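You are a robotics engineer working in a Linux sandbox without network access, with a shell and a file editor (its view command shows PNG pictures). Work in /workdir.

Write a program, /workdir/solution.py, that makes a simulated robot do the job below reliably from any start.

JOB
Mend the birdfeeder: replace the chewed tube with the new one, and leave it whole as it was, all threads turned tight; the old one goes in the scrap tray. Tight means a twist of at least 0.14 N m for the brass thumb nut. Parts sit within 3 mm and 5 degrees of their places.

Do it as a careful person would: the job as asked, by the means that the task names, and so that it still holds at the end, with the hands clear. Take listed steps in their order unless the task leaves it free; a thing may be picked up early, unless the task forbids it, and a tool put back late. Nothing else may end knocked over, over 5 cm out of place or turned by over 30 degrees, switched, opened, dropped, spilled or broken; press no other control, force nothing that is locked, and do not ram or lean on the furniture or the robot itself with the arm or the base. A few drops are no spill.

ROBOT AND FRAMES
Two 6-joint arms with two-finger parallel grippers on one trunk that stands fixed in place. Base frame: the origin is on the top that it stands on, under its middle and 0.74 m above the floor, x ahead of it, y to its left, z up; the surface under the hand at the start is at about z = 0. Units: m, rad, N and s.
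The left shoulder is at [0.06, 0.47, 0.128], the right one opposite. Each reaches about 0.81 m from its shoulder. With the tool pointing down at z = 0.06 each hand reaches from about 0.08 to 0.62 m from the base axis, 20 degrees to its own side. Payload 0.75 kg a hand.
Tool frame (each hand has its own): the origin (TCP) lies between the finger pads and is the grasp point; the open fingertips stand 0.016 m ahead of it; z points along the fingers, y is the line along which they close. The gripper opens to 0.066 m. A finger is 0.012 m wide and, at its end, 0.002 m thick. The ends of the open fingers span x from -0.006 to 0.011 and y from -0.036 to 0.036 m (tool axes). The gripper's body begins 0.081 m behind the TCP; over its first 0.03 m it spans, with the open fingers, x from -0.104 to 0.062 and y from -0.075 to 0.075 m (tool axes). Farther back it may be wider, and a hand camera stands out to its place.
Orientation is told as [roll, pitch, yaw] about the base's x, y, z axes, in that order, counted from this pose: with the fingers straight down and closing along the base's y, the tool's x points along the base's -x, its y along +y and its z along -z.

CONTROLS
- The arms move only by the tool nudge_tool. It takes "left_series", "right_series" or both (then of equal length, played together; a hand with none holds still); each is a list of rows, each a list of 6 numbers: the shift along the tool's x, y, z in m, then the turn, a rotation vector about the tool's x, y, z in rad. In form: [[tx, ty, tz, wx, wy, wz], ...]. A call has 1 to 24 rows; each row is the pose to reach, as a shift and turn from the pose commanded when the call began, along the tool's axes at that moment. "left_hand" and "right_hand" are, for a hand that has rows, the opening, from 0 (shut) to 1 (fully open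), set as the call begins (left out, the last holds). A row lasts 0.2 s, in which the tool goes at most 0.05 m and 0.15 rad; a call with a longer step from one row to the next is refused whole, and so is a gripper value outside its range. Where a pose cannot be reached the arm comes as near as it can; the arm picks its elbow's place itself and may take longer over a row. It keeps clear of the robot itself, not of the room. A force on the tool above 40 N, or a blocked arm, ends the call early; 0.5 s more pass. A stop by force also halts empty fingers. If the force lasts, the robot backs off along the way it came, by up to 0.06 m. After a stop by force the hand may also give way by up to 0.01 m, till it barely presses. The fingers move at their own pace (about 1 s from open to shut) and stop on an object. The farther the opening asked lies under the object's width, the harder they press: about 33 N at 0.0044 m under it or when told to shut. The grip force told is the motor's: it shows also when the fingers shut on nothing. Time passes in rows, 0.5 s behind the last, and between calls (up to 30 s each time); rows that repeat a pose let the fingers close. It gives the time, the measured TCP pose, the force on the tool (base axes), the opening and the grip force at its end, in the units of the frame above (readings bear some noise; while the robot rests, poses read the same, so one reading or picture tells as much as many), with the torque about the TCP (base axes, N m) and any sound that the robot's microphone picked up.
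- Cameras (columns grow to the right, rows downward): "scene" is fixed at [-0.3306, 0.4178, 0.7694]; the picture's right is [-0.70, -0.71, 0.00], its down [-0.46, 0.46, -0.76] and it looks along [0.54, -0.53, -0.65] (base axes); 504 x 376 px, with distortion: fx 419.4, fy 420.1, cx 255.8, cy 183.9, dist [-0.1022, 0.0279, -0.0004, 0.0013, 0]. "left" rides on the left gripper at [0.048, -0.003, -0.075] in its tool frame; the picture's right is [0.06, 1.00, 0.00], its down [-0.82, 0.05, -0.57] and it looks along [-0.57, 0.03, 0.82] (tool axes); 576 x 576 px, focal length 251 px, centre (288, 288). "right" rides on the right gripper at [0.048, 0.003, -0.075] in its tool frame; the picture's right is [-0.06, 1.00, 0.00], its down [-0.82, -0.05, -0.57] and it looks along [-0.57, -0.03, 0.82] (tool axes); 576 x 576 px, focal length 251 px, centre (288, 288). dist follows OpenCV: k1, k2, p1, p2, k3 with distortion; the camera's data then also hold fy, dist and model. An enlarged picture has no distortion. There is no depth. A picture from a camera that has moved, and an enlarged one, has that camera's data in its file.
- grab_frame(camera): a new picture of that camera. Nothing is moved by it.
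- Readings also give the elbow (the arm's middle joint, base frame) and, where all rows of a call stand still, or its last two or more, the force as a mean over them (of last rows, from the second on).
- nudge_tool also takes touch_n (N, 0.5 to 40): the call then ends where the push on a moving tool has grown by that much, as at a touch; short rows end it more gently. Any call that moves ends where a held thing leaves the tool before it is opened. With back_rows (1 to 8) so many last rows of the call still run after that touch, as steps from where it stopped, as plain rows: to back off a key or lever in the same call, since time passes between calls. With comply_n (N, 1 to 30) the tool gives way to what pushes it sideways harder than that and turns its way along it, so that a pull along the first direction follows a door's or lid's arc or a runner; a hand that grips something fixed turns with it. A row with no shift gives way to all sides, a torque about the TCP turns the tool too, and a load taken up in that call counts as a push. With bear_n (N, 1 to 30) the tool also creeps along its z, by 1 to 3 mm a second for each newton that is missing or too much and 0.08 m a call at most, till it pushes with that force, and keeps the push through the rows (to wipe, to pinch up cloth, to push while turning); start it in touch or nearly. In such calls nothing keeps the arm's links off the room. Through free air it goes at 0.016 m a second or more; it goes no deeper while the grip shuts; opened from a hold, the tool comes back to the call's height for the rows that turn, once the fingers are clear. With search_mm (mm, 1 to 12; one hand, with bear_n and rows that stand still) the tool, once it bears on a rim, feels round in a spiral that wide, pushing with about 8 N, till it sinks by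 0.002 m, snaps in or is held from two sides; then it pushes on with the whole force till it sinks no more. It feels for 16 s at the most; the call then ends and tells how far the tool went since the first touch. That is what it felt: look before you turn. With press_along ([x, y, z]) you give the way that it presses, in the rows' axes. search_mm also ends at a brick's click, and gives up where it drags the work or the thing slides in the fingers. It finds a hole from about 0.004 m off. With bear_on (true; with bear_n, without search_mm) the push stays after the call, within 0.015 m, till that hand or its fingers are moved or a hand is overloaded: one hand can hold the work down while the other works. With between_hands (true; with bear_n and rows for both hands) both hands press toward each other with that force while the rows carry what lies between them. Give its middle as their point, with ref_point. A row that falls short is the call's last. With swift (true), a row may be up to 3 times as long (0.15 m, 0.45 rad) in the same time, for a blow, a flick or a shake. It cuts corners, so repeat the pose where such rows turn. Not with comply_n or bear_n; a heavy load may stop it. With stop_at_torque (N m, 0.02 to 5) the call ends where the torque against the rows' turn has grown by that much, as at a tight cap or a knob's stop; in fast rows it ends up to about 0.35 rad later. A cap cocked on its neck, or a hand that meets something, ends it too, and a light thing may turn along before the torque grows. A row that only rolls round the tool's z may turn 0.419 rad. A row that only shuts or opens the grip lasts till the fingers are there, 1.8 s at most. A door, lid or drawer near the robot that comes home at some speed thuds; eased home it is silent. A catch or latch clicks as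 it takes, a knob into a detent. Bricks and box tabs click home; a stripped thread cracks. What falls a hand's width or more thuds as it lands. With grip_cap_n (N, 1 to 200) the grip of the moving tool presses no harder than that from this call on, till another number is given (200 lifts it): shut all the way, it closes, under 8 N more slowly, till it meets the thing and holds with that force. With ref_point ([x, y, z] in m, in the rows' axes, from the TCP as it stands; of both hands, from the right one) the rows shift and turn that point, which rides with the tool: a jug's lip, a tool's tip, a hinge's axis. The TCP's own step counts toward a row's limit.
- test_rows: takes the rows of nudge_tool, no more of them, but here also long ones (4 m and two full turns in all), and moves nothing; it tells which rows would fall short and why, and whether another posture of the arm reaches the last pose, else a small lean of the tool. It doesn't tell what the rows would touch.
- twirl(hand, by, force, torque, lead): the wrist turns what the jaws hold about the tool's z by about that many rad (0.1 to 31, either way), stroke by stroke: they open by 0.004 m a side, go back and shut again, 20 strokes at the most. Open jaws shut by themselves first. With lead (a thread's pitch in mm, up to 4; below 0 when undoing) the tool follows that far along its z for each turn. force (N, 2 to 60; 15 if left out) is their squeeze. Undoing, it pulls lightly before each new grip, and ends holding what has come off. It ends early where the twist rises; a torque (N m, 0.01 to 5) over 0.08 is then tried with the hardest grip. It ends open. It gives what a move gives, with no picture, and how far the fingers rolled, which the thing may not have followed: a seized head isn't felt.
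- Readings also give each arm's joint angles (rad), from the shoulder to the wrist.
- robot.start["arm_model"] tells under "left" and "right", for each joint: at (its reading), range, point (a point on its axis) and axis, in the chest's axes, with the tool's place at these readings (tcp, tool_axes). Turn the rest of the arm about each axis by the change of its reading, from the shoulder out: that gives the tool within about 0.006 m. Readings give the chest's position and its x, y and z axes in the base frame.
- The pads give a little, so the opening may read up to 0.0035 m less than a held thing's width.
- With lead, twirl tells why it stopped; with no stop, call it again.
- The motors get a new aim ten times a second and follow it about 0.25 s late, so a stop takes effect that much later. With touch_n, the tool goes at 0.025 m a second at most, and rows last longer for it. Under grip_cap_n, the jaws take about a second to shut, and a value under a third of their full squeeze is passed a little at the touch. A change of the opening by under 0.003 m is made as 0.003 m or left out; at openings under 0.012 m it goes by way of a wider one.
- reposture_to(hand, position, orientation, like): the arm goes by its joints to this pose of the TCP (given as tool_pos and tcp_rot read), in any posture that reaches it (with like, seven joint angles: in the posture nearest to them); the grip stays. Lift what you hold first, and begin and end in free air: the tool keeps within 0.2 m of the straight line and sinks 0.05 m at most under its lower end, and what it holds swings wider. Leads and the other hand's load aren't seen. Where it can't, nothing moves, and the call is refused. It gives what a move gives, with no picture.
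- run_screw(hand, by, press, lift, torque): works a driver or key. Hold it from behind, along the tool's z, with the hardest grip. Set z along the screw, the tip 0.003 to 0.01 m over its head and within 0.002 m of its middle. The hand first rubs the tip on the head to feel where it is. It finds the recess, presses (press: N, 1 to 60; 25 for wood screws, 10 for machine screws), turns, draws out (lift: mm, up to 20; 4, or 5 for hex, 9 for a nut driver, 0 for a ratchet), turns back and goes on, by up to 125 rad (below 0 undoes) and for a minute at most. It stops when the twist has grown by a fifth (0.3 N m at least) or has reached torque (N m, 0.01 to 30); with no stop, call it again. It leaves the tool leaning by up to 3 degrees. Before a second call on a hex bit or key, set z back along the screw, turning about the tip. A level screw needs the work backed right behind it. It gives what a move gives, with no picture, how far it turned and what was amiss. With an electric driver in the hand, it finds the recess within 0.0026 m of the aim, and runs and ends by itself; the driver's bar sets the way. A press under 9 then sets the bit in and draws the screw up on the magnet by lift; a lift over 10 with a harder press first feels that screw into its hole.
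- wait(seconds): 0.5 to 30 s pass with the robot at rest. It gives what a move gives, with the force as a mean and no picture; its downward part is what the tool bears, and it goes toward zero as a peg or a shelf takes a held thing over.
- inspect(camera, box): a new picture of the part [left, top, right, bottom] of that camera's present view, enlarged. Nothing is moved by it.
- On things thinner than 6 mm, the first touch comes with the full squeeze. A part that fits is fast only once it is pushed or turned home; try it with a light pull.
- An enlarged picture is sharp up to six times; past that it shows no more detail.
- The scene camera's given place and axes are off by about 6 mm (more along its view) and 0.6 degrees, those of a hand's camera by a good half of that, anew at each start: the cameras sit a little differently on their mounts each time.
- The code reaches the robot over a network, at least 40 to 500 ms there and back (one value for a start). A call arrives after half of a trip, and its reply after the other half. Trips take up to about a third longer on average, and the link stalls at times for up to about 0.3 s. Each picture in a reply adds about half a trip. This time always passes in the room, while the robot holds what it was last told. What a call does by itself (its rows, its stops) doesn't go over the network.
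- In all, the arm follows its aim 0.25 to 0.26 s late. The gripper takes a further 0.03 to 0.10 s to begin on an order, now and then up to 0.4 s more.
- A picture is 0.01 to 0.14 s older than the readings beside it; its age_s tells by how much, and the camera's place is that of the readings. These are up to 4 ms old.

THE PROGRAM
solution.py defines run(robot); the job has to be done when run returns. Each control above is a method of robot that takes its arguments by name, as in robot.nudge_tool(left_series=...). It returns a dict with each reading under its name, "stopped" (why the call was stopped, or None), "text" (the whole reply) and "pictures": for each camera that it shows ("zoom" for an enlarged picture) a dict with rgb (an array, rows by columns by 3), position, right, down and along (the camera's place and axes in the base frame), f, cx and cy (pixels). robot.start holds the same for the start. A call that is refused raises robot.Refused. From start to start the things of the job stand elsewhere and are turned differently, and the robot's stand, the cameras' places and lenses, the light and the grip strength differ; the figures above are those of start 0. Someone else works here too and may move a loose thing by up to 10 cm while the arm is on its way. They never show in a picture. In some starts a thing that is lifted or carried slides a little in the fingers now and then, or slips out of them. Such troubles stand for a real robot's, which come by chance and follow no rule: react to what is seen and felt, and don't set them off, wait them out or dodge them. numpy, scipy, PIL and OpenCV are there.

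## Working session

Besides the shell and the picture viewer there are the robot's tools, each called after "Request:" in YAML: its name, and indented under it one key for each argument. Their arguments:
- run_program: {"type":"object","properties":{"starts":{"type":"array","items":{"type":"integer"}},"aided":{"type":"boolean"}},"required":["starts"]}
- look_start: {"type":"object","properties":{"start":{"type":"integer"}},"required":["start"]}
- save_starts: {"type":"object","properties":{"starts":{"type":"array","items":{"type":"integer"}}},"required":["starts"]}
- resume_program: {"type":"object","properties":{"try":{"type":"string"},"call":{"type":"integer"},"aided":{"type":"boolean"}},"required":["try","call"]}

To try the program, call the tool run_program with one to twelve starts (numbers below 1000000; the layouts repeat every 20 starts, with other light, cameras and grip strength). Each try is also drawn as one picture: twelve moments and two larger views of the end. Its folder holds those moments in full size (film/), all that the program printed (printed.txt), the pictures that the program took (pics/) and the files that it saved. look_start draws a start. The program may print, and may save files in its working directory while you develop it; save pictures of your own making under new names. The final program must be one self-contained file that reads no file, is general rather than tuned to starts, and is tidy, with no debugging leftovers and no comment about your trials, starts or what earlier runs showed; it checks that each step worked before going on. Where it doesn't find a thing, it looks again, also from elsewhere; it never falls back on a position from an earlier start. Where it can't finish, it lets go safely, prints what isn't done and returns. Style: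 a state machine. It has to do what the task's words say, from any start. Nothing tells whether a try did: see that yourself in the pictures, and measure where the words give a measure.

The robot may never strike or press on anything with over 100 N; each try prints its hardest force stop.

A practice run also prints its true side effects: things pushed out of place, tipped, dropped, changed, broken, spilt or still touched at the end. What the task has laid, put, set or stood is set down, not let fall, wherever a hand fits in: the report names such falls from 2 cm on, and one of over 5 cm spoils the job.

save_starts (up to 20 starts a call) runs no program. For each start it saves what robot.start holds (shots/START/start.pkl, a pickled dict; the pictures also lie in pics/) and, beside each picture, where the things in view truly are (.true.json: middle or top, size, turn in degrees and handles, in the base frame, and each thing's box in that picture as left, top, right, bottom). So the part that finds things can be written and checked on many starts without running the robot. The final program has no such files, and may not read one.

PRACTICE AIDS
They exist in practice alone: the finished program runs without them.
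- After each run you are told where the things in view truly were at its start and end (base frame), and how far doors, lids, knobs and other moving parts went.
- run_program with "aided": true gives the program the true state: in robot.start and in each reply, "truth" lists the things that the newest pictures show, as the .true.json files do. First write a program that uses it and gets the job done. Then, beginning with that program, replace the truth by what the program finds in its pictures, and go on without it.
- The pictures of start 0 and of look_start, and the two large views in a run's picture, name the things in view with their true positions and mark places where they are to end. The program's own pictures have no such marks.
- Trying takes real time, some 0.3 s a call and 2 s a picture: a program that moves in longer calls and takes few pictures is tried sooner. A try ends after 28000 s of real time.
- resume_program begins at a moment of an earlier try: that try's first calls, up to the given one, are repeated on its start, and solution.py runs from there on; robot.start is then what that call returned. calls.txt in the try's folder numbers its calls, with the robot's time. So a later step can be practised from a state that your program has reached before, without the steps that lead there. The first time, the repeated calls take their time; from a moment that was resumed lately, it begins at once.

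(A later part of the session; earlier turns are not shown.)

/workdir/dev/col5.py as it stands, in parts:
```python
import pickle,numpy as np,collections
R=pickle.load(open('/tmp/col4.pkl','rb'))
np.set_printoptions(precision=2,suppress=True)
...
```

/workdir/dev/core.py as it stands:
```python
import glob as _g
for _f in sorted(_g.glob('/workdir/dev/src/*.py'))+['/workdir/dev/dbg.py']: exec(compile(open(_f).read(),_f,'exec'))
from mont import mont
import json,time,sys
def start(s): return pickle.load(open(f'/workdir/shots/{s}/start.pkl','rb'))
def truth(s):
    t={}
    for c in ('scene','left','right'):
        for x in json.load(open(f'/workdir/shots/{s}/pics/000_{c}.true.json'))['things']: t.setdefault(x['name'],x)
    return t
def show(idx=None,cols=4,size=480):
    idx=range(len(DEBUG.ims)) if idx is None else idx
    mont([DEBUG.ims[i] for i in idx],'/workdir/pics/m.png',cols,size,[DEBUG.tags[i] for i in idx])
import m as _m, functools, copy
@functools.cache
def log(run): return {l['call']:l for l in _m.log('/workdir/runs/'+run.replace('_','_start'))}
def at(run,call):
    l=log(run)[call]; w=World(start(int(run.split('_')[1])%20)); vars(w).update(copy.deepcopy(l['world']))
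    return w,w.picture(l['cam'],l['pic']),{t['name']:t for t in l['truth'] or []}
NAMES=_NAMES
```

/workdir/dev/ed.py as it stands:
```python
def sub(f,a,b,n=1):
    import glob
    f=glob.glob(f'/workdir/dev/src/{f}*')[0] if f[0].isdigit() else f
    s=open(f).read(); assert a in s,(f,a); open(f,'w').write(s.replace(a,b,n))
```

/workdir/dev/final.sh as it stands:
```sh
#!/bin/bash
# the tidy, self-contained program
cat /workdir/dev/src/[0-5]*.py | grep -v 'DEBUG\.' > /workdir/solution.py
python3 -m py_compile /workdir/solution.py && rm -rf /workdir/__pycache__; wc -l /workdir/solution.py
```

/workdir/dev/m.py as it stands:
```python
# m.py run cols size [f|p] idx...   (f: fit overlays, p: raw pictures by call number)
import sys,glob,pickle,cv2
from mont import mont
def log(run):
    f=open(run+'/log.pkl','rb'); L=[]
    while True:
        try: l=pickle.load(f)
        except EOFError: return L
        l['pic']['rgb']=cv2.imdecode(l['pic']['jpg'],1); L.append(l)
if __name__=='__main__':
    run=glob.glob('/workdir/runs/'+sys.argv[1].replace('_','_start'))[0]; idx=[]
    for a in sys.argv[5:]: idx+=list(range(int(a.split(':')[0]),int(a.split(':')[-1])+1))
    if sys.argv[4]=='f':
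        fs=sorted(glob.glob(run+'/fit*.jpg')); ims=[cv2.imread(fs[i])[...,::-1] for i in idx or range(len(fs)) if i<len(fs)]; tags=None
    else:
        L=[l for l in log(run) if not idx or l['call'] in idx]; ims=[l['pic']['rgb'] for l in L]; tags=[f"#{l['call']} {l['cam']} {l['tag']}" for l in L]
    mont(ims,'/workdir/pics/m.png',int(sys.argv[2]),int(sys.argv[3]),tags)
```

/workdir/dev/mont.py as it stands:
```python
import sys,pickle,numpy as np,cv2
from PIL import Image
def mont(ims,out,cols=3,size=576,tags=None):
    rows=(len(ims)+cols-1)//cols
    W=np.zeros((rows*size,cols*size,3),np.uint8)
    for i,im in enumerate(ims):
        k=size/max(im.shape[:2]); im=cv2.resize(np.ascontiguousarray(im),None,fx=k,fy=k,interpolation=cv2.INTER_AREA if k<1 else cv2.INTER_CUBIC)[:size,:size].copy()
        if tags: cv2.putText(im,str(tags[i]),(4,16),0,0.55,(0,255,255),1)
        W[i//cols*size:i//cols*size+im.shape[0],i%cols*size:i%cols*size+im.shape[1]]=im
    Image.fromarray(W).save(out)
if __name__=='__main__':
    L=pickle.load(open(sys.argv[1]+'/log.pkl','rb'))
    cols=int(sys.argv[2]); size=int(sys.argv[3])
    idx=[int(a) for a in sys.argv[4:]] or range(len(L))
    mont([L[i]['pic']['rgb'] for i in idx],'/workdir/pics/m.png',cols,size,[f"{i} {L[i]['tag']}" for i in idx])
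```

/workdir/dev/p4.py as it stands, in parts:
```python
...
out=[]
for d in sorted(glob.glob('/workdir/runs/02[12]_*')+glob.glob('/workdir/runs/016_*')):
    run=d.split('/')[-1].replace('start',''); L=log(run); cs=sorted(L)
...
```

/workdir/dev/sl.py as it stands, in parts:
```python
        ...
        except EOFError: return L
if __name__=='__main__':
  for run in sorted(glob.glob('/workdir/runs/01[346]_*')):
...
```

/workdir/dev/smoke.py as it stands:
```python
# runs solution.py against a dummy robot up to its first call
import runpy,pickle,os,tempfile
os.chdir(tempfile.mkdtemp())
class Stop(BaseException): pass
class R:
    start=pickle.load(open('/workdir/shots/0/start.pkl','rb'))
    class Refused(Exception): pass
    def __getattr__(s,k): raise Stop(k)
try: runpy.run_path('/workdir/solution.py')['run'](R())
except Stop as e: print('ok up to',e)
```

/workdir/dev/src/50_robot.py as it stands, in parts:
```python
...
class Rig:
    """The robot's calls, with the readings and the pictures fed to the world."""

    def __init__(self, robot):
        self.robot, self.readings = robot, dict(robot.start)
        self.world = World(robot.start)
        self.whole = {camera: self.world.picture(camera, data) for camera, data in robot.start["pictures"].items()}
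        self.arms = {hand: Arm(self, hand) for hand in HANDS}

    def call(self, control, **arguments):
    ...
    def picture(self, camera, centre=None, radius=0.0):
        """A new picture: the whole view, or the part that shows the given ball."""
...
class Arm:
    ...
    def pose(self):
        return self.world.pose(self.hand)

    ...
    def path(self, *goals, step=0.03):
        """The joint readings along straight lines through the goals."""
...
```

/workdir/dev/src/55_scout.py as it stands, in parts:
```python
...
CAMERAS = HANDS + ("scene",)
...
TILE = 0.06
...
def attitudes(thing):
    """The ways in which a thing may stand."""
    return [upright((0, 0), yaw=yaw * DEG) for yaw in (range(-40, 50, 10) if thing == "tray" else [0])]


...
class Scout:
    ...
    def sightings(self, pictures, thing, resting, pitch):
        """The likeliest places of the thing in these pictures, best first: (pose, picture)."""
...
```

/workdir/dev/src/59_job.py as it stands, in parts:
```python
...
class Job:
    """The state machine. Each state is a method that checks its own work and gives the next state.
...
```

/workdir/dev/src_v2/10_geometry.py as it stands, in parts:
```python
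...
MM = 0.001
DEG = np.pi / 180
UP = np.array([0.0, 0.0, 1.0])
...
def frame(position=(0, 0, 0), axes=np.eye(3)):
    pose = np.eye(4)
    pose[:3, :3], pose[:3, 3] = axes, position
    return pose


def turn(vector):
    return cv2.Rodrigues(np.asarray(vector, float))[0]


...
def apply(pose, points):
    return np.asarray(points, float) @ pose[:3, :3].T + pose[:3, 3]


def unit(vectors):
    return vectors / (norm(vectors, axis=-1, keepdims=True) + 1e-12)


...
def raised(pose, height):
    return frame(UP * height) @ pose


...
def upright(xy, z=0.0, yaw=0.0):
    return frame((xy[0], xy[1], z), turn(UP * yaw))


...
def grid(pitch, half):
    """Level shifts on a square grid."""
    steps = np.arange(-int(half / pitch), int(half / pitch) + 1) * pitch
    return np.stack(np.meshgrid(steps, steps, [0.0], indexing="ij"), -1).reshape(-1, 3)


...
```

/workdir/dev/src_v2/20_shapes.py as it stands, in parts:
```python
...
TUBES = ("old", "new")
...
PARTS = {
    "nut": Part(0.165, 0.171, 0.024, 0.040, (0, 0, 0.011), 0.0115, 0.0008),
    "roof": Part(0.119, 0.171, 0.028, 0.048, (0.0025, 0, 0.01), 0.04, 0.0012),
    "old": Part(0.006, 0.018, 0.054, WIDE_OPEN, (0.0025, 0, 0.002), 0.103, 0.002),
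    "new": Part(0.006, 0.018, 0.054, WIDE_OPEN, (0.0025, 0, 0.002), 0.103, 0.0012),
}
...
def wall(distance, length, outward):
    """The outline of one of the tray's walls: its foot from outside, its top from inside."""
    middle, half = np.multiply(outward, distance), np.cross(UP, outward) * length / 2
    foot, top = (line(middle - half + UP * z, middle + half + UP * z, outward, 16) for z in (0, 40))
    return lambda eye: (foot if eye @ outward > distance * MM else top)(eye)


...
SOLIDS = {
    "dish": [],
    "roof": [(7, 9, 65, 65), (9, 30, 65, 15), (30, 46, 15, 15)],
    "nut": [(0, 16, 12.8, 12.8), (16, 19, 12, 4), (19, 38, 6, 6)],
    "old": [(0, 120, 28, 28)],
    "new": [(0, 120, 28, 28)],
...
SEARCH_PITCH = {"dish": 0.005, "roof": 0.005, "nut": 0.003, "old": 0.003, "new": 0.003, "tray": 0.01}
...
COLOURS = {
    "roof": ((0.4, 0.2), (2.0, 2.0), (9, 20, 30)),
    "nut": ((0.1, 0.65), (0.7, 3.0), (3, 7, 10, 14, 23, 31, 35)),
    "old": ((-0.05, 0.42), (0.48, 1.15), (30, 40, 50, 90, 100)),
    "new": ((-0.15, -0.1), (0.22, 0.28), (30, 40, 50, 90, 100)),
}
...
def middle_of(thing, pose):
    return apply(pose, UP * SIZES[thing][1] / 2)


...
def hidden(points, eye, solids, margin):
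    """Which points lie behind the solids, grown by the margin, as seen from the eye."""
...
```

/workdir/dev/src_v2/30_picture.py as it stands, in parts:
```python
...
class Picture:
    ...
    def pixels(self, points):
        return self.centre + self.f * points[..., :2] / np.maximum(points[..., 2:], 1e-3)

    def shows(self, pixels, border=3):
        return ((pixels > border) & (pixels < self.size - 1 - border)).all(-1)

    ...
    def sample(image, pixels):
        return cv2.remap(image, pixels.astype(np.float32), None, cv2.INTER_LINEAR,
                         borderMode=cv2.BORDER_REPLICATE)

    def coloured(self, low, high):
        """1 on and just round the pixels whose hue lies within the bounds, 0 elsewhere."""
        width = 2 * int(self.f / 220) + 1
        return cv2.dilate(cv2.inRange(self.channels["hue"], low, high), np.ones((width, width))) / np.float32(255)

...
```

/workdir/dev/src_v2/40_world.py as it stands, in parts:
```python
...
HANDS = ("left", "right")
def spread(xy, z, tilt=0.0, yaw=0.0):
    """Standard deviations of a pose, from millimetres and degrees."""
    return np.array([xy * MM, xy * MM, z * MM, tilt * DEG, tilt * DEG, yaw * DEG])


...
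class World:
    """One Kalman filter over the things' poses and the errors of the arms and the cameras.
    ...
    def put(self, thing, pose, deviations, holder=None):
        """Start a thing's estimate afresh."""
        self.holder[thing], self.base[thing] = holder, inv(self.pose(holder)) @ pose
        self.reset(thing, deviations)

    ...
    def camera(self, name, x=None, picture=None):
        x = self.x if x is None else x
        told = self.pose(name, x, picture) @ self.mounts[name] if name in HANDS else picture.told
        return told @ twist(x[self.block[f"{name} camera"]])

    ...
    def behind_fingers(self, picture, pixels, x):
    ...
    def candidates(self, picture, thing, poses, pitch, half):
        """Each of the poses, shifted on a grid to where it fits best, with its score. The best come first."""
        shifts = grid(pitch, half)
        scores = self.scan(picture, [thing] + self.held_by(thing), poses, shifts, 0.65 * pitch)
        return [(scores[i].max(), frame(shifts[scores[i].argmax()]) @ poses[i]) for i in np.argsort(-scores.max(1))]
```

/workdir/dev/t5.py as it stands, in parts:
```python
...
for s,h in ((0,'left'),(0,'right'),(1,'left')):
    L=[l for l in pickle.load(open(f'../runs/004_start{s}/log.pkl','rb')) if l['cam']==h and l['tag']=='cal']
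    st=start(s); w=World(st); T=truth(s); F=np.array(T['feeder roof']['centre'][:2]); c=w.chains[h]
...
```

```bash
cd /workdir/dev; cat > col4.py <<'E'
from core import *
import glob,os
from multiprocessing import Pool
def one(d):
    run=os.path.basename(d).replace('_start','_'); out=[]
    L=log(run)
    calls=[c for c in L if 'new' in L[c]['world']['holder']]
    for c in calls:
        w,p,T=at(run,c); C=inv(w.camera(p.camera,picture=p))
        for th in TUBES:
            if w.holder[th] in HANDS: continue
            V=C@w.pose(th); eye=inv(V)[:3,3]; H=np.outer(COLOURS[th][2],UP)*MM
            away=-unit(eye*(1,1,0)); ang=np.degrees(np.arccos(abs(unit(eye-UP*.06)[2])))
            S=np.concatenate([H]+[H+turn(UP*a*DEG)@away*.024 for a in(-50,0,50)])
            seen=apply(V,S); px=p.pixels(seen)
            ok=p.shows(px)&(seen[:,2]>.03)&~w.behind_fingers(p,px,w.x)
            for o in w.holder:
                if o!=th:
                    B=inv(C@w.pose(o)); ok&=~hidden(apply(B,seen),B[:3,3],SOLIDS[o],2*MM)
            if not ok.all(): continue
            tint=p.sample(p.coloured(*COLOURS[th][:2]),px[None]).reshape(4,-1).mean(1)
            out.append((run,c,p.camera,th,w.holder[th],ang,*tint))
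    log.cache_clear()
    return out
if __name__=='__main__':
    ds=[d for d in sorted(glob.glob('/workdir/runs/02[2-4]_*')+glob.glob('/workdir/runs/016_*')) if os.path.exists(d+'/log.pkl')]
    with Pool(2) as P: R=sum(P.map(one,ds,1),[])
    pickle.dump(R,open('/tmp/col4.pkl','wb')); print(len(R))
    for th in TUBES:
        for holder in (None,'tray','dish'):
            for lo,hi in((0,12),(12,20),(20,35),(35,55),(55,91)):
                a=np.array([x[6:] for x in R if x[3]==th and x[4]==holder and lo<=x[5]<hi])
                if not len(a): continue
                V=dict(axis=a[:,0],far=a[:,2],two=a[:,[1,3]].mean(1),three=a[:,1:].mean(1),max3=a[:,[0,1,3]].max(1),max2=a[:,[0,2]].max(1))
                print(th,holder,lo,hi,len(a),' '.join(f'{k} {100*(v<.39).mean():.0f}% {v.mean():.2f} |' for k,v in V.items()))
E
time OMP_NUM_THREADS=1 python3 col4.py
```

```text
1070
old None 0 12 10 axis 90% 0.06 | far 70% 0.22 | two 60% 0.27 | three 70% 0.25 | max3 40% 0.54 | max2 70% 0.22 |
old None 12 20 10 axis 60% 0.34 | far 10% 0.68 | two 10% 0.69 | three 0% 0.69 | max3 0% 0.88 | max2 0% 0.72 |
old None 20 35 7 axis 0% 0.74 | far 0% 0.67 | two 0% 0.69 | three 0% 0.68 | max3 0% 0.93 | max2 0% 0.75 |
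old None 35 55 21 axis 24% 0.67 | far 24% 0.56 | two 24% 0.50 | three 24% 0.52 | max3 24% 0.75 | max2 24% 0.73 |
old None 55 91 11 axis 18% 0.64 | far 0% 0.86 | two 9% 0.81 | three 0% 0.83 | max3 0% 0.91 | max2 0% 0.89 |
old tray 12 20 50 axis 12% 0.48 | far 0% 0.99 | two 4% 0.83 | three 2% 0.88 | max3 0% 0.89 | max2 0% 0.99 |
old tray 20 35 52 axis 0% 0.91 | far 0% 0.99 | two 0% 0.95 | three 0% 0.96 | max3 0% 1.00 | max2 0% 1.00 |
old tray 35 55 22 axis 0% 0.85 | far 0% 0.87 | two 0% 0.89 | three 0% 0.88 | max3 0% 0.98 | max2 0% 0.87 |
old tray 55 91 116 axis 2% 0.79 | far 9% 0.57 | two 2% 0.74 | three 2% 0.69 | max3 2% 0.85 | max2 2% 0.79 |
old dish 12 20 22 axis 32% 0.35 | far 100% 0.00 | two 0% 1.00 | three 0% 0.67 | max3 0% 1.00 | max2 32% 0.35 |
old dish 20 35 88 axis 2% 0.60 | far 58% 0.30 | two 0% 0.95 | three 0% 0.73 | max3 0% 0.96 | max2 2% 0.60 |
old dish 35 55 42 axis 0% 0.74 | far 0% 0.76 | two 0% 0.88 | three 0% 0.84 | max3 0% 0.92 | max2 0% 0.81 |
old dish 55 91 128 axis 0% 0.80 | far 1% 0.66 | two 3% 0.46 | three 0% 0.53 | max3 0% 0.80 | max2 0% 0.80 |
new None 0 12 34 axis 12% 0.88 | far 9% 0.91 | two 9% 0.91 | three 9% 0.91 | max3 9% 0.91 | max2 9% 0.91 |
new None 12 20 93 axis 3% 0.95 | far 4% 0.96 | two 3% 0.96 | three 4% 0.96 | max3 3% 0.97 | max2 3% 0.97 |
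new None 20 35 71 axis 20% 0.78 | far 20% 0.79 | two 20% 0.78 | three 20% 0.79 | max3 20% 0.80 | max2 20% 0.80 |
new None 35 55 69 axis 1% 0.91 | far 1% 0.95 | two 1% 0.89 | three 1% 0.91 | max3 1% 0.96 | max2 1% 0.96 |
new None 55 91 103 axis 0% 0.94 | far 0% 0.91 | two 0% 0.92 | three 0% 0.92 | max3 0% 0.97 | max2 0% 0.95 |
new dish 12 20 41 axis 95% 0.05 | far 71% 0.29 | two 0% 0.97 | three 2% 0.75 | max3 0% 0.99 | max2 71% 0.29 |
new dish 20 35 8 axis 0% 0.89 | far 0% 0.89 | two 0% 1.00 | three 0% 0.96 | max3 0% 1.00 | max2 0% 0.89 |
new dish 35 55 30 axis 0% 0.91 | far 0% 0.95 | two 0% 0.98 | three 0% 0.97 | max3 0% 1.00 | max2 0% 0.97 |
new dish 55 91 42 axis 0% 1.00 | far 0% 0.83 | two 0% 0.79 | three 0% 0.80 | max3 0% 1.00 | max2 0% 1.00 |
real	0m44.908s
user	1m23.557s
sys	0m4.286s
```

```bash
cd /workdir/dev; cp -r src src_v3; cat > sg.py <<'E'
from core import *
from multiprocessing import Pool
def one(s):
    st=start(s); T=truth(s)
    class R: start=st
    job=Job(R); w=job.world
    if NAMES['new'] not in T or NAMES['dish'] not in T: return None
    w.put('dish',upright(T[NAMES['dish']]['centre'][:2]),spread(1,1))
    for th in('old','roof','nut'): w.put(th,raised(w.pose('dish'),PARTS[th].seat),spread(1,1),'dish')
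    pics=[w.picture(c,st['pictures'][c]) for c in CAMERAS]; t=time.time()
    S=job.scout.sightings(pics,'new',attitudes('new'),SEARCH_PITCH['new']); t=time.time()-t
    return s,''.join('T' if norm(p[:2,3]-T[NAMES['new']]['centre'][:2])<(.035 if q.camera=='scene' else .08) else '.' for p,q in S),round(t,1)
if __name__=='__main__':
    with Pool(2) as P: R=P.map(one,list(range(20))+list(range(500,518))+[3444,3141])
    print(' '.join(f'{r[0]}:{r[1]}' for r in R if r)); print(np.mean([r[2] for r in R if r]))
E
OMP_NUM_THREADS=1 python3 sg.py
cat > /tmp/e.py <<'E'
from ed import sub
sub('20','''# Each part's colour: the bounds of log(red / green) and of log(green / blue), and the heights on its axis that show it.
''','''# Each part's colour: the bounds of log(red / green) and of log(green / blue), and the heights at which it shows.
''')
sub('20','''    "new": ((-0.15, -0.1), (0.22, 0.28), (30, 40, 50, 90, 100)),
}
''','''    "new": ((-0.15, -0.1), (0.22, 0.28), (30, 40, 50, 90, 100)),
}
ANY_COLOUR = ((-9, -9), (9, 9), (0,))
''')
sub('20','''def tipped(thing, angle):''','''def colour_lines(thing, heights, eye):
    """Lines of points, one of which shows the thing's colour: its axis or, down a tube's bore, the far wall."""
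    walls = [turn(UP * angle * DEG) @ unit(eye * (1, 1, 0)) * 24 for angle in (-130, 130) if thing in TUBES]
    return [(np.outer(heights, UP) + offset) * MM for offset in [0, *walls]]


def tipped(thing, angle):''')
sub('40','''COLOURS.get(thing, ((-9, -9), (9, 9), (0,)))''','''COLOURS.get(thing, ANY_COLOUR)''')
sub('40','''            middle = middle_of(thing, inv(eye) @ pose)
            if middle[2]''','''            view = inv(eye) @ pose
            middle = middle_of(thing, view)
            if middle[2]''')
sub('40','''            spots = apply(inv(eye) @ pose, np.outer(heights, UP) * MM)
            tint = picture.sample(coloured, picture.pixels(spots + shifts)).mean(1)
''','''            tint = np.max([picture.sample(coloured, picture.pixels(apply(view, points) + shifts)).mean(1)
                           for points in colour_lines(thing, heights, inv(view)[:3, 3])], 0)
''')
sub('55','normal(0, 0.02, 2)','normal(0, 0.025, 2)')
E
PYTHONPATH=. python3 /tmp/e.py; grep -n "def unit" -A4 src/10*; OMP_NUM_THREADS=1 python3 sg.py
```

```text
0:TT 1:T 2:T. 3:TT. 4:..T.. 5:TTT.. 6:TT. 7:T 9:T 10:T 11:T 12:T 13:TT. 14:T 15:T 16:T.T 17:T 18:T 19:TT 500:TT. 501:TT 502:T 503:TT 504:.T.. 505:TTT 506:TTT... 507:T. 508:T 509:T 510:T 511:T.. 512:T 513:TT 514: 515:T 516:TT 517:T 3444: 3141:T
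3.4128205128205127
42:def unit(vectors):
43-    return vectors / (norm(vectors, axis=-1, keepdims=True) + 1e-12)
44-
45-
46-def squared_up(axes):
0:TT 1:TT 2:T. 3:TT. 4:..T.. 5:TTT.. 6:TT.. 7:T 9:T 10:T 11:T 12:T 13:TT. 14:T 15:T 16:T.T 17:T 18:T 19:TT 500:TT.. 501:TT 502:T 503:TT 504:.T.. 505:TTT 506:TTT... 507:T. 508:T 509:T 510:T 511:T... 512:T 513:TT 514: 515:T 516:TT 517:T 3444:.. 3141:TT
3.5897435897435903
```

```bash
cd /workdir/dev; cat > ov.py <<'E'
from core import *
import core
from PIL import Image
new=core.colour_lines
for s,ns in((3444,['060','066']),(3141,['058','064','069','100','105'])):
    for n in ns:
        d=json.load(open(f'/workdir/runs/026_start{s}/pics/{n}_zoom.json')); d['rgb']=np.array(Image.open(f'/workdir/runs/026_start{s}/pics/{n}_zoom.png').convert('RGB'))
        w=World(start(s)); p=w.picture('scene',d); c=truth(s)[NAMES['new']]['centre']; o=[]
        for f in (lambda *a:new(*a)[:1],new):
            core.colour_lines=f
            sc,pose=w.candidates(p,'new',[frame(t)@upright(c[:2]) for t in grid(TILE,.07)],.003,.032)[0]; o.append((round(float(sc),2),(pose[:2,3]*1e3).round()))
        print(s,n,o)
E
python3 ov.py
```

```text
3444 060 [(0.17, array([ 107., -289.])), (0.79, array([ 128., -280.]))]
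3444 066 [(0.22, array([ 128., -280.])), (0.55, array([ 128., -280.]))]
3141 058 [(0.09, array([257., 299.])), (0.89, array([236., 281.]))]
3141 064 [(0.15, array([218., 296.])), (0.82, array([236., 281.]))]
3141 069 [(0.19, array([236., 278.])), (0.86, array([236., 281.]))]
3141 100 [(0.1, array([251., 251.])), (0.86, array([236., 281.]))]
3141 105 [(0.13, array([224., 305.])), (0.84, array([236., 281.]))]
```

```bash
cd /workdir/dev; cat > col6.py <<'E'
from core import *
import glob,os
from multiprocessing import Pool
def one(d):
    run=os.path.basename(d).replace('_start','_'); out=collections.defaultdict(list)
    L=log(run)
    for c in [c for c in L if 'new' in L[c]['world']['holder']]:
        w,p,T=at(run,c); C=inv(w.camera(p.camera,picture=p))
        for th in PARTS:
            t=T.get(NAMES[th])
            if w.holder[th] in HANDS or (t and norm(middle_of(th,w.pose(th))-t['centre'])>.012): continue
            V=C@w.pose(th); S=np.concatenate(colour_lines(th,COLOURS[th][2],inv(V)[:3,3])[th in TUBES:])
            seen=apply(V,S); px=p.pixels(seen)
            ok=p.shows(px)&(seen[:,2]>.03)&~w.behind_fingers(p,px,w.x)
            for o in w.holder:
                if o!=th:
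                    B=inv(C@w.pose(o)); ok&=~hidden(apply(B,seen),B[:3,3],SOLIDS[o],2*MM)
            if ok.all(): out[run,p.camera,th].append(p.sample(p.channels['hue'],px[None])[0])
    log.cache_clear()
    return [(*k,*np.median(np.concatenate(v),0)) for k,v in out.items() if len(v)>2]
if __name__=='__main__':
    ds=[d for d in sorted(glob.glob('/workdir/runs/02[2-5]_*')+glob.glob('/workdir/runs/016_*')) if os.path.exists(d+'/log.pkl')]
    with Pool(2) as P: R=sum(P.map(one,ds,1),[])
    for th in PARTS:
        a=np.array([x[3:] for x in R if x[2]==th]); print(th,len(a),COLOURS[th][:2],'rg',np.percentile(a[:,0],[0,3,50,97,100]).round(2),'gb',np.percentile(a[:,1],[0,3,50,97,100]).round(2))
E
OMP_NUM_THREADS=1 python3 col6.py
```

```text
nut 118 ((0.1, 0.65), (0.7, 3.0)) rg [0.03 0.26 0.36 0.44 0.47] gb [0.03 0.85 1.16 1.3  1.34]
roof 122 ((0.4, 0.2), (2.0, 2.0)) rg [0.15 0.54 0.7  0.85 0.89] gb [0.24 0.38 0.54 0.7  0.72]
old 111 ((-0.05, 0.42), (0.48, 1.15)) rg [0.05 0.09 0.2  0.28 0.33] gb [0.26 0.27 0.57 0.73 0.8 ]
new 111 ((-0.15, -0.1), (0.22, 0.28)) rg [-0.09 -0.07  0.    0.08  0.67] gb [-0.03  0.    0.08  0.15  0.56]
```

```bash
cd /workdir/dev; ./final.sh; python3 smoke.py | tail -3; grep -c DEBUG ../solution.py; grep -n "colour_lines\|ANY_COLOUR" ../solution.py; awk 'length>120' ../solution.py | wc -l
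```

```text
1816 /workdir/solution.py
ok up to nudge_tool
0
284:ANY_COLOUR = ((-9, -9), (9, 9), (0,))
299:def colour_lines(thing, heights, eye):
697:        *bounds, heights = COLOURS.get(thing, ANY_COLOUR)
706:                           for points in colour_lines(thing, heights, inv(view)[:3, 3])], 0)
0
```

Request:
run_program:
  starts: [3444,3141,4050,4151,4252,4353,4454,4555,4656,4757,4858,4959]

```text
start 3444: the program ran to its end; ended at 635 s after 376 calls; force stops 0; side effects: none; picture: runs/028_start3444/film.png
truly, at the start (base frame, m): new tube middle [0.107, -0.271, 0.06], turned 69.0 degrees; feeder roof middle [0.15, -0.03, 0.142], turned 90.0 degrees; brass thumb nut middle [0.15, -0.03, 0.184], turned 90.0 degrees; chewed tube middle [0.15, -0.03, 0.066], turned 90.0 degrees; scrap top [0.15, 0.24, 0.004], turned 90.0 degrees; feeder dish middle [0.15, -0.03, 0.086], turned 90.0 degrees; scrap tray middle [0.15, 0.24, 0.02], turned 90.0 degrees
truly, at the end (base frame, m): new tube middle [0.153, -0.026, 0.066], turned 89.0 degrees; feeder roof middle [0.153, -0.026, 0.142], turned 91.0 degrees; brass thumb nut middle [0.153, -0.026, 0.184], turned 125.0 degrees; chewed tube middle [0.153, 0.238, 0.064], turned 135.0 degrees; scrap top [0.15, 0.24, 0.004], turned 90.0 degrees; scrap tray middle [0.15, 0.24, 0.02], turned 90.0 degrees
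The thumb nut took a twist of 0.26 N m.
The feeder is mended.

start 3141: the program ran to its end; ended at 665 s after 391 calls; force stops 0; side effects: none; picture: runs/028_start3141/film.png
truly, at the start (base frame, m): new tube middle [0.239, 0.269, 0.06], turned 43.0 degrees; feeder roof middle [0.15, 0.08, 0.142], turned -90.0 degrees; brass thumb nut middle [0.15, 0.08, 0.184], turned -90.0 degrees; chewed tube middle [0.15, 0.08, 0.066], turned -90.0 degrees; scrap top [0.15, -0.19, 0.004], turned -90.0 degrees; feeder leaflet middle [0.441, 0.068, 0.133], turned -94.0 degrees; bird seed carton middle [0.53, 0.45, 0.095], turned -78.0 degrees; feeder dish middle [0.15, 0.08, 0.086], turned -90.0 degrees; scrap tray middle [0.15, -0.19, 0.02], turned -90.0 degrees
truly, at the end (base frame, m): new tube middle [0.152, 0.08, 0.066], turned 88.0 degrees; feeder roof middle [0.152, 0.079, 0.142], turned -98.0 degrees; brass thumb nut middle [0.152, 0.078, 0.184], turned 141.0 degrees; chewed tube middle [0.152, -0.185, 0.064], turned -119.0 degrees; scrap top [0.15, -0.19, 0.004], turned -90.0 degrees; bird seed carton middle [0.53, 0.45, 0.095], turned -78.0 degrees; scrap tray middle [0.15, -0.19, 0.02], turned -90.0 degrees
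The thumb nut took a twist of 0.26 N m.
The feeder is mended.

start 4050: the program ran to its end; ended at 746 s after 422 calls; force stops 0; side effects: none; picture: runs/028_start4050/film.png
truly, at the start (base frame, m): new tube middle [0.11, 0.312, 0.06], turned 175.0 degrees; feeder roof middle [0.15, 0.03, 0.142], turned -90.0 degrees; brass thumb nut middle [0.15, 0.03, 0.184], turned -90.0 degrees; chewed tube middle [0.15, 0.03, 0.066], turned -90.0 degrees; scrap top [0.15, -0.24, 0.004], turned -90.0 degrees; feeder leaflet middle [0.429, 0.024, 0.133], turned -80.0 degrees; feeder dish middle [0.15, 0.03, 0.086], turned -90.0 degrees; scrap tray middle [0.15, -0.24, 0.02], turned -90.0 degrees; bird seed carton middle [0.53, 0.4, 0.095], turned -78.0 degrees
truly, at the end (base frame, m): new tube middle [0.149, 0.029, 0.066], turned -90.0 degrees; feeder roof middle [0.149, 0.029, 0.142], turned -132.0 degrees; brass thumb nut middle [0.149, 0.029, 0.184], turned 152.0 degrees; chewed tube middle [0.15, -0.239, 0.064], turned -59.0 degrees; scrap top [0.15, -0.24, 0.004], turned -90.0 degrees; bird seed carton middle [0.53, 0.4, 0.095], turned -78.0 degrees; scrap tray middle [0.15, -0.24, 0.02], turned -90.0 degrees
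LOWER: the left hand was stopped: stopped in row 6 (left hand): the held thing left the tool; the commanded pose is now the measured one
LIFT: the right hand was stopped: stopped in row 9 (right hand): the held thing left the tool; the commanded pose is now the measured one
The thumb nut took a twist of 0.29 N m.
The feeder is mended.

start 4151: the program ran to its end; ended at 863 s after 394 calls; force stops 0; side effects: none; picture: runs/028_start4151/film.png
truly, at the start (base frame, m): new tube middle [0.072, 0.181, 0.06], turned -18.0 degrees; feeder roof middle [0.15, 0.03, 0.142], turned -90.0 degrees; brass thumb nut middle [0.15, 0.03, 0.184], turned -90.0 degrees; chewed tube middle [0.15, 0.03, 0.066], turned -90.0 degrees; scrap top [0.15, -0.24, 0.004], turned -90.0 degrees; feeder leaflet middle [0.395, -0.1, 0.133], turned -92.0 degrees; feeder dish middle [0.15, 0.03, 0.086], turned -90.0 degrees; scrap tray middle [0.15, -0.24, 0.02], turned -90.0 degrees; bird seed carton middle [0.53, 0.4, 0.095], turned -78.0 degrees
truly, at the end (base frame, m): new tube middle [0.151, 0.026, 0.066], turned 89.0 degrees; feeder roof middle [0.151, 0.027, 0.142], turned -100.0 degrees; brass thumb nut middle [0.152, 0.027, 0.184], turned -30.0 degrees; chewed tube middle [0.152, -0.237, 0.064], turned -120.0 degrees; scrap top [0.15, -0.24, 0.004], turned -90.0 degrees; bird seed carton middle [0.53, 0.4, 0.095], turned -78.0 degrees; scrap tray middle [0.15, -0.24, 0.02], turned -90.0 degrees; feeder leaflet middle [0.395, -0.1, 0.133], turned -92.0 degrees
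The thumb nut took a twist of 0.26 N m.
The feeder is mended.

start 4252: the program ran to its end; ended at 625 s after 383 calls; force stops 0; side effects: none; picture: runs/028_start4252/film.png
truly, at the start (base frame, m): new tube middle [0.153, 0.238, 0.06], turned -163.0 degrees; feeder roof middle [0.15, 0.03, 0.142], turned -90.0 degrees; brass thumb nut middle [0.15, 0.03, 0.184], turned -90.0 degrees; chewed tube middle [0.15, 0.03, 0.066], turned -90.0 degrees; scrap top [0.15, -0.24, 0.004], turned -90.0 degrees; bird seed carton middle [0.53, 0.4, 0.095], turned -78.0 degrees; feeder dish middle [0.15, 0.03, 0.086], turned -90.0 degrees; feeder leaflet middle [0.41, -0.088, 0.133], turned -79.0 degrees; scrap tray middle [0.15, -0.24, 0.02], turned -90.0 degrees
truly, at the end (base frame, m): new tube middle [0.152, 0.026, 0.066], turned -96.0 degrees; feeder roof middle [0.151, 0.026, 0.142], turned -99.0 degrees; brass thumb nut middle [0.151, 0.027, 0.184], turned 146.0 degrees; chewed tube middle [0.151, -0.235, 0.064], turned -105.0 degrees; scrap top [0.15, -0.24, 0.004], turned -90.0 degrees; bird seed carton middle [0.53, 0.4, 0.095], turned -78.0 degrees; scrap tray middle [0.15, -0.24, 0.02], turned -90.0 degrees; feeder leaflet middle [0.41, -0.088, 0.133], turned -79.0 degrees
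The thumb nut took a twist of 0.30 N m.
The feeder is mended.

start 4353: the program ran to its end; ended at 810 s after 405 calls; force stops 0; side effects: none; picture: runs/028_start4353/film.png
truly, at the start (base frame, m): new tube middle [0.16, 0.242, 0.06], turned -53.0 degrees; feeder roof middle [0.15, 0.03, 0.142], turned -90.0 degrees; brass thumb nut middle [0.15, 0.03, 0.184], turned -90.0 degrees; chewed tube middle [0.15, 0.03, 0.066], turned -90.0 degrees; scrap top [0.15, -0.24, 0.004], turned -90.0 degrees; feeder dish middle [0.15, 0.03, 0.086], turned -90.0 degrees; feeder leaflet middle [0.423, -0.094, 0.133], turned -102.0 degrees; bird seed carton middle [0.53, 0.4, 0.095], turned -78.0 degrees; scrap tray middle [0.15, -0.24, 0.02], turned -90.0 degrees
truly, at the end (base frame, m): new tube middle [0.154, 0.027, 0.066], turned -91.0 degrees; feeder roof middle [0.153, 0.027, 0.142], turned -99.0 degrees; brass thumb nut middle [0.153, 0.027, 0.184], turned 136.0 degrees; chewed tube middle [0.151, -0.236, 0.064], turned -135.0 degrees; scrap top [0.15, -0.24, 0.004], turned -90.0 degrees; bird seed carton middle [0.53, 0.4, 0.095], turned -78.0 degrees; scrap tray middle [0.15, -0.24, 0.02], turned -90.0 degrees; feeder leaflet middle [0.423, -0.094, 0.133], turned -102.0 degrees
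The thumb nut took a twist of 0.29 N m.
The feeder is mended.

start 4454: the program ran to its end; ended at 667 s after 405 calls; force stops 0; side effects: none; picture: runs/028_start4454/film.png
truly, at the start (base frame, m): new tube middle [0.11, 0.213, 0.06], turned 55.0 degrees; feeder roof middle [0.15, 0.03, 0.142], turned -90.0 degrees; brass thumb nut middle [0.15, 0.03, 0.184], turned -90.0 degrees; chewed tube middle [0.15, 0.03, 0.066], turned -90.0 degrees; scrap top [0.15, -0.24, 0.004], turned -90.0 degrees; feeder leaflet middle [0.385, -0.09, 0.133], turned -85.0 degrees; feeder dish middle [0.15, 0.03, 0.086], turned -90.0 degrees; scrap tray middle [0.15, -0.24, 0.02], turned -90.0 degrees; bird seed carton middle [0.53, 0.4, 0.095], turned -78.0 degrees
truly, at the end (base frame, m): new tube middle [0.153, 0.032, 0.066], turned 91.0 degrees; feeder roof middle [0.152, 0.033, 0.142], turned -97.0 degrees; brass thumb nut middle [0.152, 0.032, 0.184], turned 135.0 degrees; chewed tube middle [0.151, -0.235, 0.064], turned -135.0 degrees; scrap top [0.15, -0.24, 0.004], turned -90.0 degrees; bird seed carton middle [0.53, 0.4, 0.095], turned -78.0 degrees; scrap tray middle [0.15, -0.24, 0.02], turned -90.0 degrees; feeder leaflet middle [0.385, -0.09, 0.133], turned -85.0 degrees
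The thumb nut took a twist of 0.29 N m.
The feeder is mended.

start 4555: the program ran to its end; ended at 661 s after 389 calls; force stops 0; side effects: none; picture: runs/028_start4555/film.png
truly, at the start (base frame, m): new tube middle [0.073, 0.232, 0.06], turned 100.0 degrees; feeder roof middle [0.15, 0.03, 0.142], turned -90.0 degrees; brass thumb nut middle [0.15, 0.03, 0.184], turned -90.0 degrees; chewed tube middle [0.15, 0.03, 0.066], turned -90.0 degrees; scrap top [0.15, -0.24, 0.004], turned -90.0 degrees; feeder leaflet middle [0.446, 0.086, 0.133], turned -85.0 degrees; feeder dish middle [0.15, 0.03, 0.086], turned -90.0 degrees; scrap tray middle [0.15, -0.24, 0.02], turned -90.0 degrees; bird seed carton middle [0.53, 0.4, 0.095], turned -78.0 degrees
truly, at the end (base frame, m): new tube middle [0.154, 0.026, 0.066], turned 88.0 degrees; feeder roof middle [0.153, 0.025, 0.142], turned -101.0 degrees; brass thumb nut middle [0.153, 0.026, 0.184], turned 161.0 degrees; chewed tube middle [0.151, -0.237, 0.064], turned -121.0 degrees; scrap top [0.15, -0.24, 0.004], turned -90.0 degrees; bird seed carton middle [0.53, 0.4, 0.095], turned -78.0 degrees; scrap tray middle [0.15, -0.24, 0.02], turned -90.0 degrees; feeder leaflet middle [0.446, 0.086, 0.133], turned -85.0 degrees
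The thumb nut took a twist of 0.25 N m.
The feeder is mended.

start 4656: the program ran to its end; ended at 659 s after 387 calls; force stops 0; side effects: none; picture: runs/028_start4656/film.png
truly, at the start (base frame, m): new tube middle [0.176, 0.176, 0.06], turned 156.0 degrees; feeder roof middle [0.15, 0.03, 0.142], turned -90.0 degrees; brass thumb nut middle [0.15, 0.03, 0.184], turned -90.0 degrees; chewed tube middle [0.15, 0.03, 0.066], turned -90.0 degrees; scrap top [0.15, -0.24, 0.004], turned -90.0 degrees; feeder leaflet middle [0.445, -0.071, 0.133], turned -95.0 degrees; scrap tray middle [0.15, -0.24, 0.02], turned -90.0 degrees; feeder dish middle [0.15, 0.03, 0.086], turned -90.0 degrees; bird seed carton middle [0.53, 0.4, 0.095], turned -78.0 degrees
truly, at the end (base frame, m): new tube middle [0.152, 0.026, 0.066], turned 89.0 degrees; feeder roof middle [0.152, 0.025, 0.142], turned -113.0 degrees; brass thumb nut middle [0.152, 0.026, 0.184], turned 150.0 degrees; chewed tube middle [0.149, -0.237, 0.064], turned -134.0 degrees; scrap top [0.15, -0.24, 0.004], turned -90.0 degrees; bird seed carton middle [0.53, 0.4, 0.095], turned -78.0 degrees; scrap tray middle [0.15, -0.24, 0.02], turned -90.0 degrees; feeder leaflet middle [0.445, -0.071, 0.133], turned -95.0 degrees
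The thumb nut took a twist of 0.27 N m.
The feeder is mended.

start 4757: the program ran to its end; ended at 777 s after 391 calls; force stops 0; side effects: none; picture: runs/028_start4757/film.png
truly, at the start (base frame, m): new tube middle [0.087, 0.207, 0.06], turned 41.0 degrees; feeder roof middle [0.15, 0.03, 0.142], turned -90.0 degrees; brass thumb nut middle [0.15, 0.03, 0.184], turned -90.0 degrees; chewed tube middle [0.15, 0.03, 0.066], turned -90.0 degrees; scrap top [0.15, -0.24, 0.004], turned -90.0 degrees; feeder leaflet middle [0.429, 0.047, 0.133], turned -82.0 degrees; feeder dish middle [0.15, 0.03, 0.086], turned -90.0 degrees; scrap tray middle [0.15, -0.24, 0.02], turned -90.0 degrees; bird seed carton middle [0.53, 0.4, 0.095], turned -78.0 degrees
truly, at the end (base frame, m): new tube middle [0.153, 0.026, 0.066], turned 90.0 degrees; feeder roof middle [0.152, 0.026, 0.142], turned -98.0 degrees; brass thumb nut middle [0.152, 0.027, 0.184], turned 154.0 degrees; chewed tube middle [0.153, -0.237, 0.064], turned -127.0 degrees; scrap top [0.15, -0.24, 0.004], turned -90.0 degrees; bird seed carton middle [0.53, 0.4, 0.095], turned -78.0 degrees; scrap tray middle [0.15, -0.24, 0.02], turned -90.0 degrees
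The thumb nut took a twist of 0.25 N m.
The feeder is mended.

start 4858: the program ran to its end; ended at 824 s after 404 calls; force stops 0; side effects: none; picture: runs/028_start4858/film.png
truly, at the start (base frame, m): new tube middle [0.065, 0.228, 0.06], turned 61.0 degrees; feeder roof middle [0.15, 0.03, 0.142], turned -90.0 degrees; brass thumb nut middle [0.15, 0.03, 0.184], turned -90.0 degrees; chewed tube middle [0.15, 0.03, 0.066], turned -90.0 degrees; scrap top [0.15, -0.24, 0.004], turned -90.0 degrees; feeder leaflet middle [0.388, -0.02, 0.133], turned -99.0 degrees; feeder dish middle [0.15, 0.03, 0.086], turned -90.0 degrees; scrap tray middle [0.15, -0.24, 0.02], turned -90.0 degrees; bird seed carton middle [0.53, 0.4, 0.095], turned -78.0 degrees
truly, at the end (base frame, m): new tube middle [0.152, 0.024, 0.066], turned -92.0 degrees; feeder roof middle [0.153, 0.024, 0.142], turned -100.0 degrees; brass thumb nut middle [0.153, 0.024, 0.184], turned 147.0 degrees; chewed tube middle [0.15, -0.237, 0.064], turned -45.0 degrees; scrap top [0.15, -0.24, 0.004], turned -90.0 degrees; bird seed carton middle [0.53, 0.4, 0.095], turned -78.0 degrees; scrap tray middle [0.15, -0.24, 0.02], turned -90.0 degrees
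The thumb nut took a twist of 0.26 N m.
The feeder is mended.

start 4959: the program ran to its end; ended at 781 s after 410 calls; force stops 0; side effects: none; picture: runs/028_start4959/film.png
truly, at the start (base frame, m): new tube middle [0.274, -0.235, 0.06], turned 134.0 degrees; feeder roof middle [0.15, -0.03, 0.142], turned 90.0 degrees; brass thumb nut middle [0.15, -0.03, 0.184], turned 90.0 degrees; chewed tube middle [0.15, -0.03, 0.066], turned 90.0 degrees; scrap top [0.15, 0.24, 0.004], turned 90.0 degrees; feeder dish middle [0.15, -0.03, 0.086], turned 90.0 degrees; scrap tray middle [0.15, 0.24, 0.02], turned 90.0 degrees
truly, at the end (base frame, m): new tube middle [0.152, -0.028, 0.066], turned 86.0 degrees; feeder roof middle [0.152, -0.028, 0.142], turned 90.0 degrees; brass thumb nut middle [0.152, -0.028, 0.184], turned 122.0 degrees; chewed tube middle [0.15, 0.236, 0.064], turned 135.0 degrees; scrap top [0.15, 0.24, 0.004], turned 90.0 degrees; scrap tray middle [0.15, 0.24, 0.02], turned 90.0 degrees
SEAT: the thumb nut did not go into its place
The thumb nut took a twist of 0.27 N m.
The feeder is mended.
```

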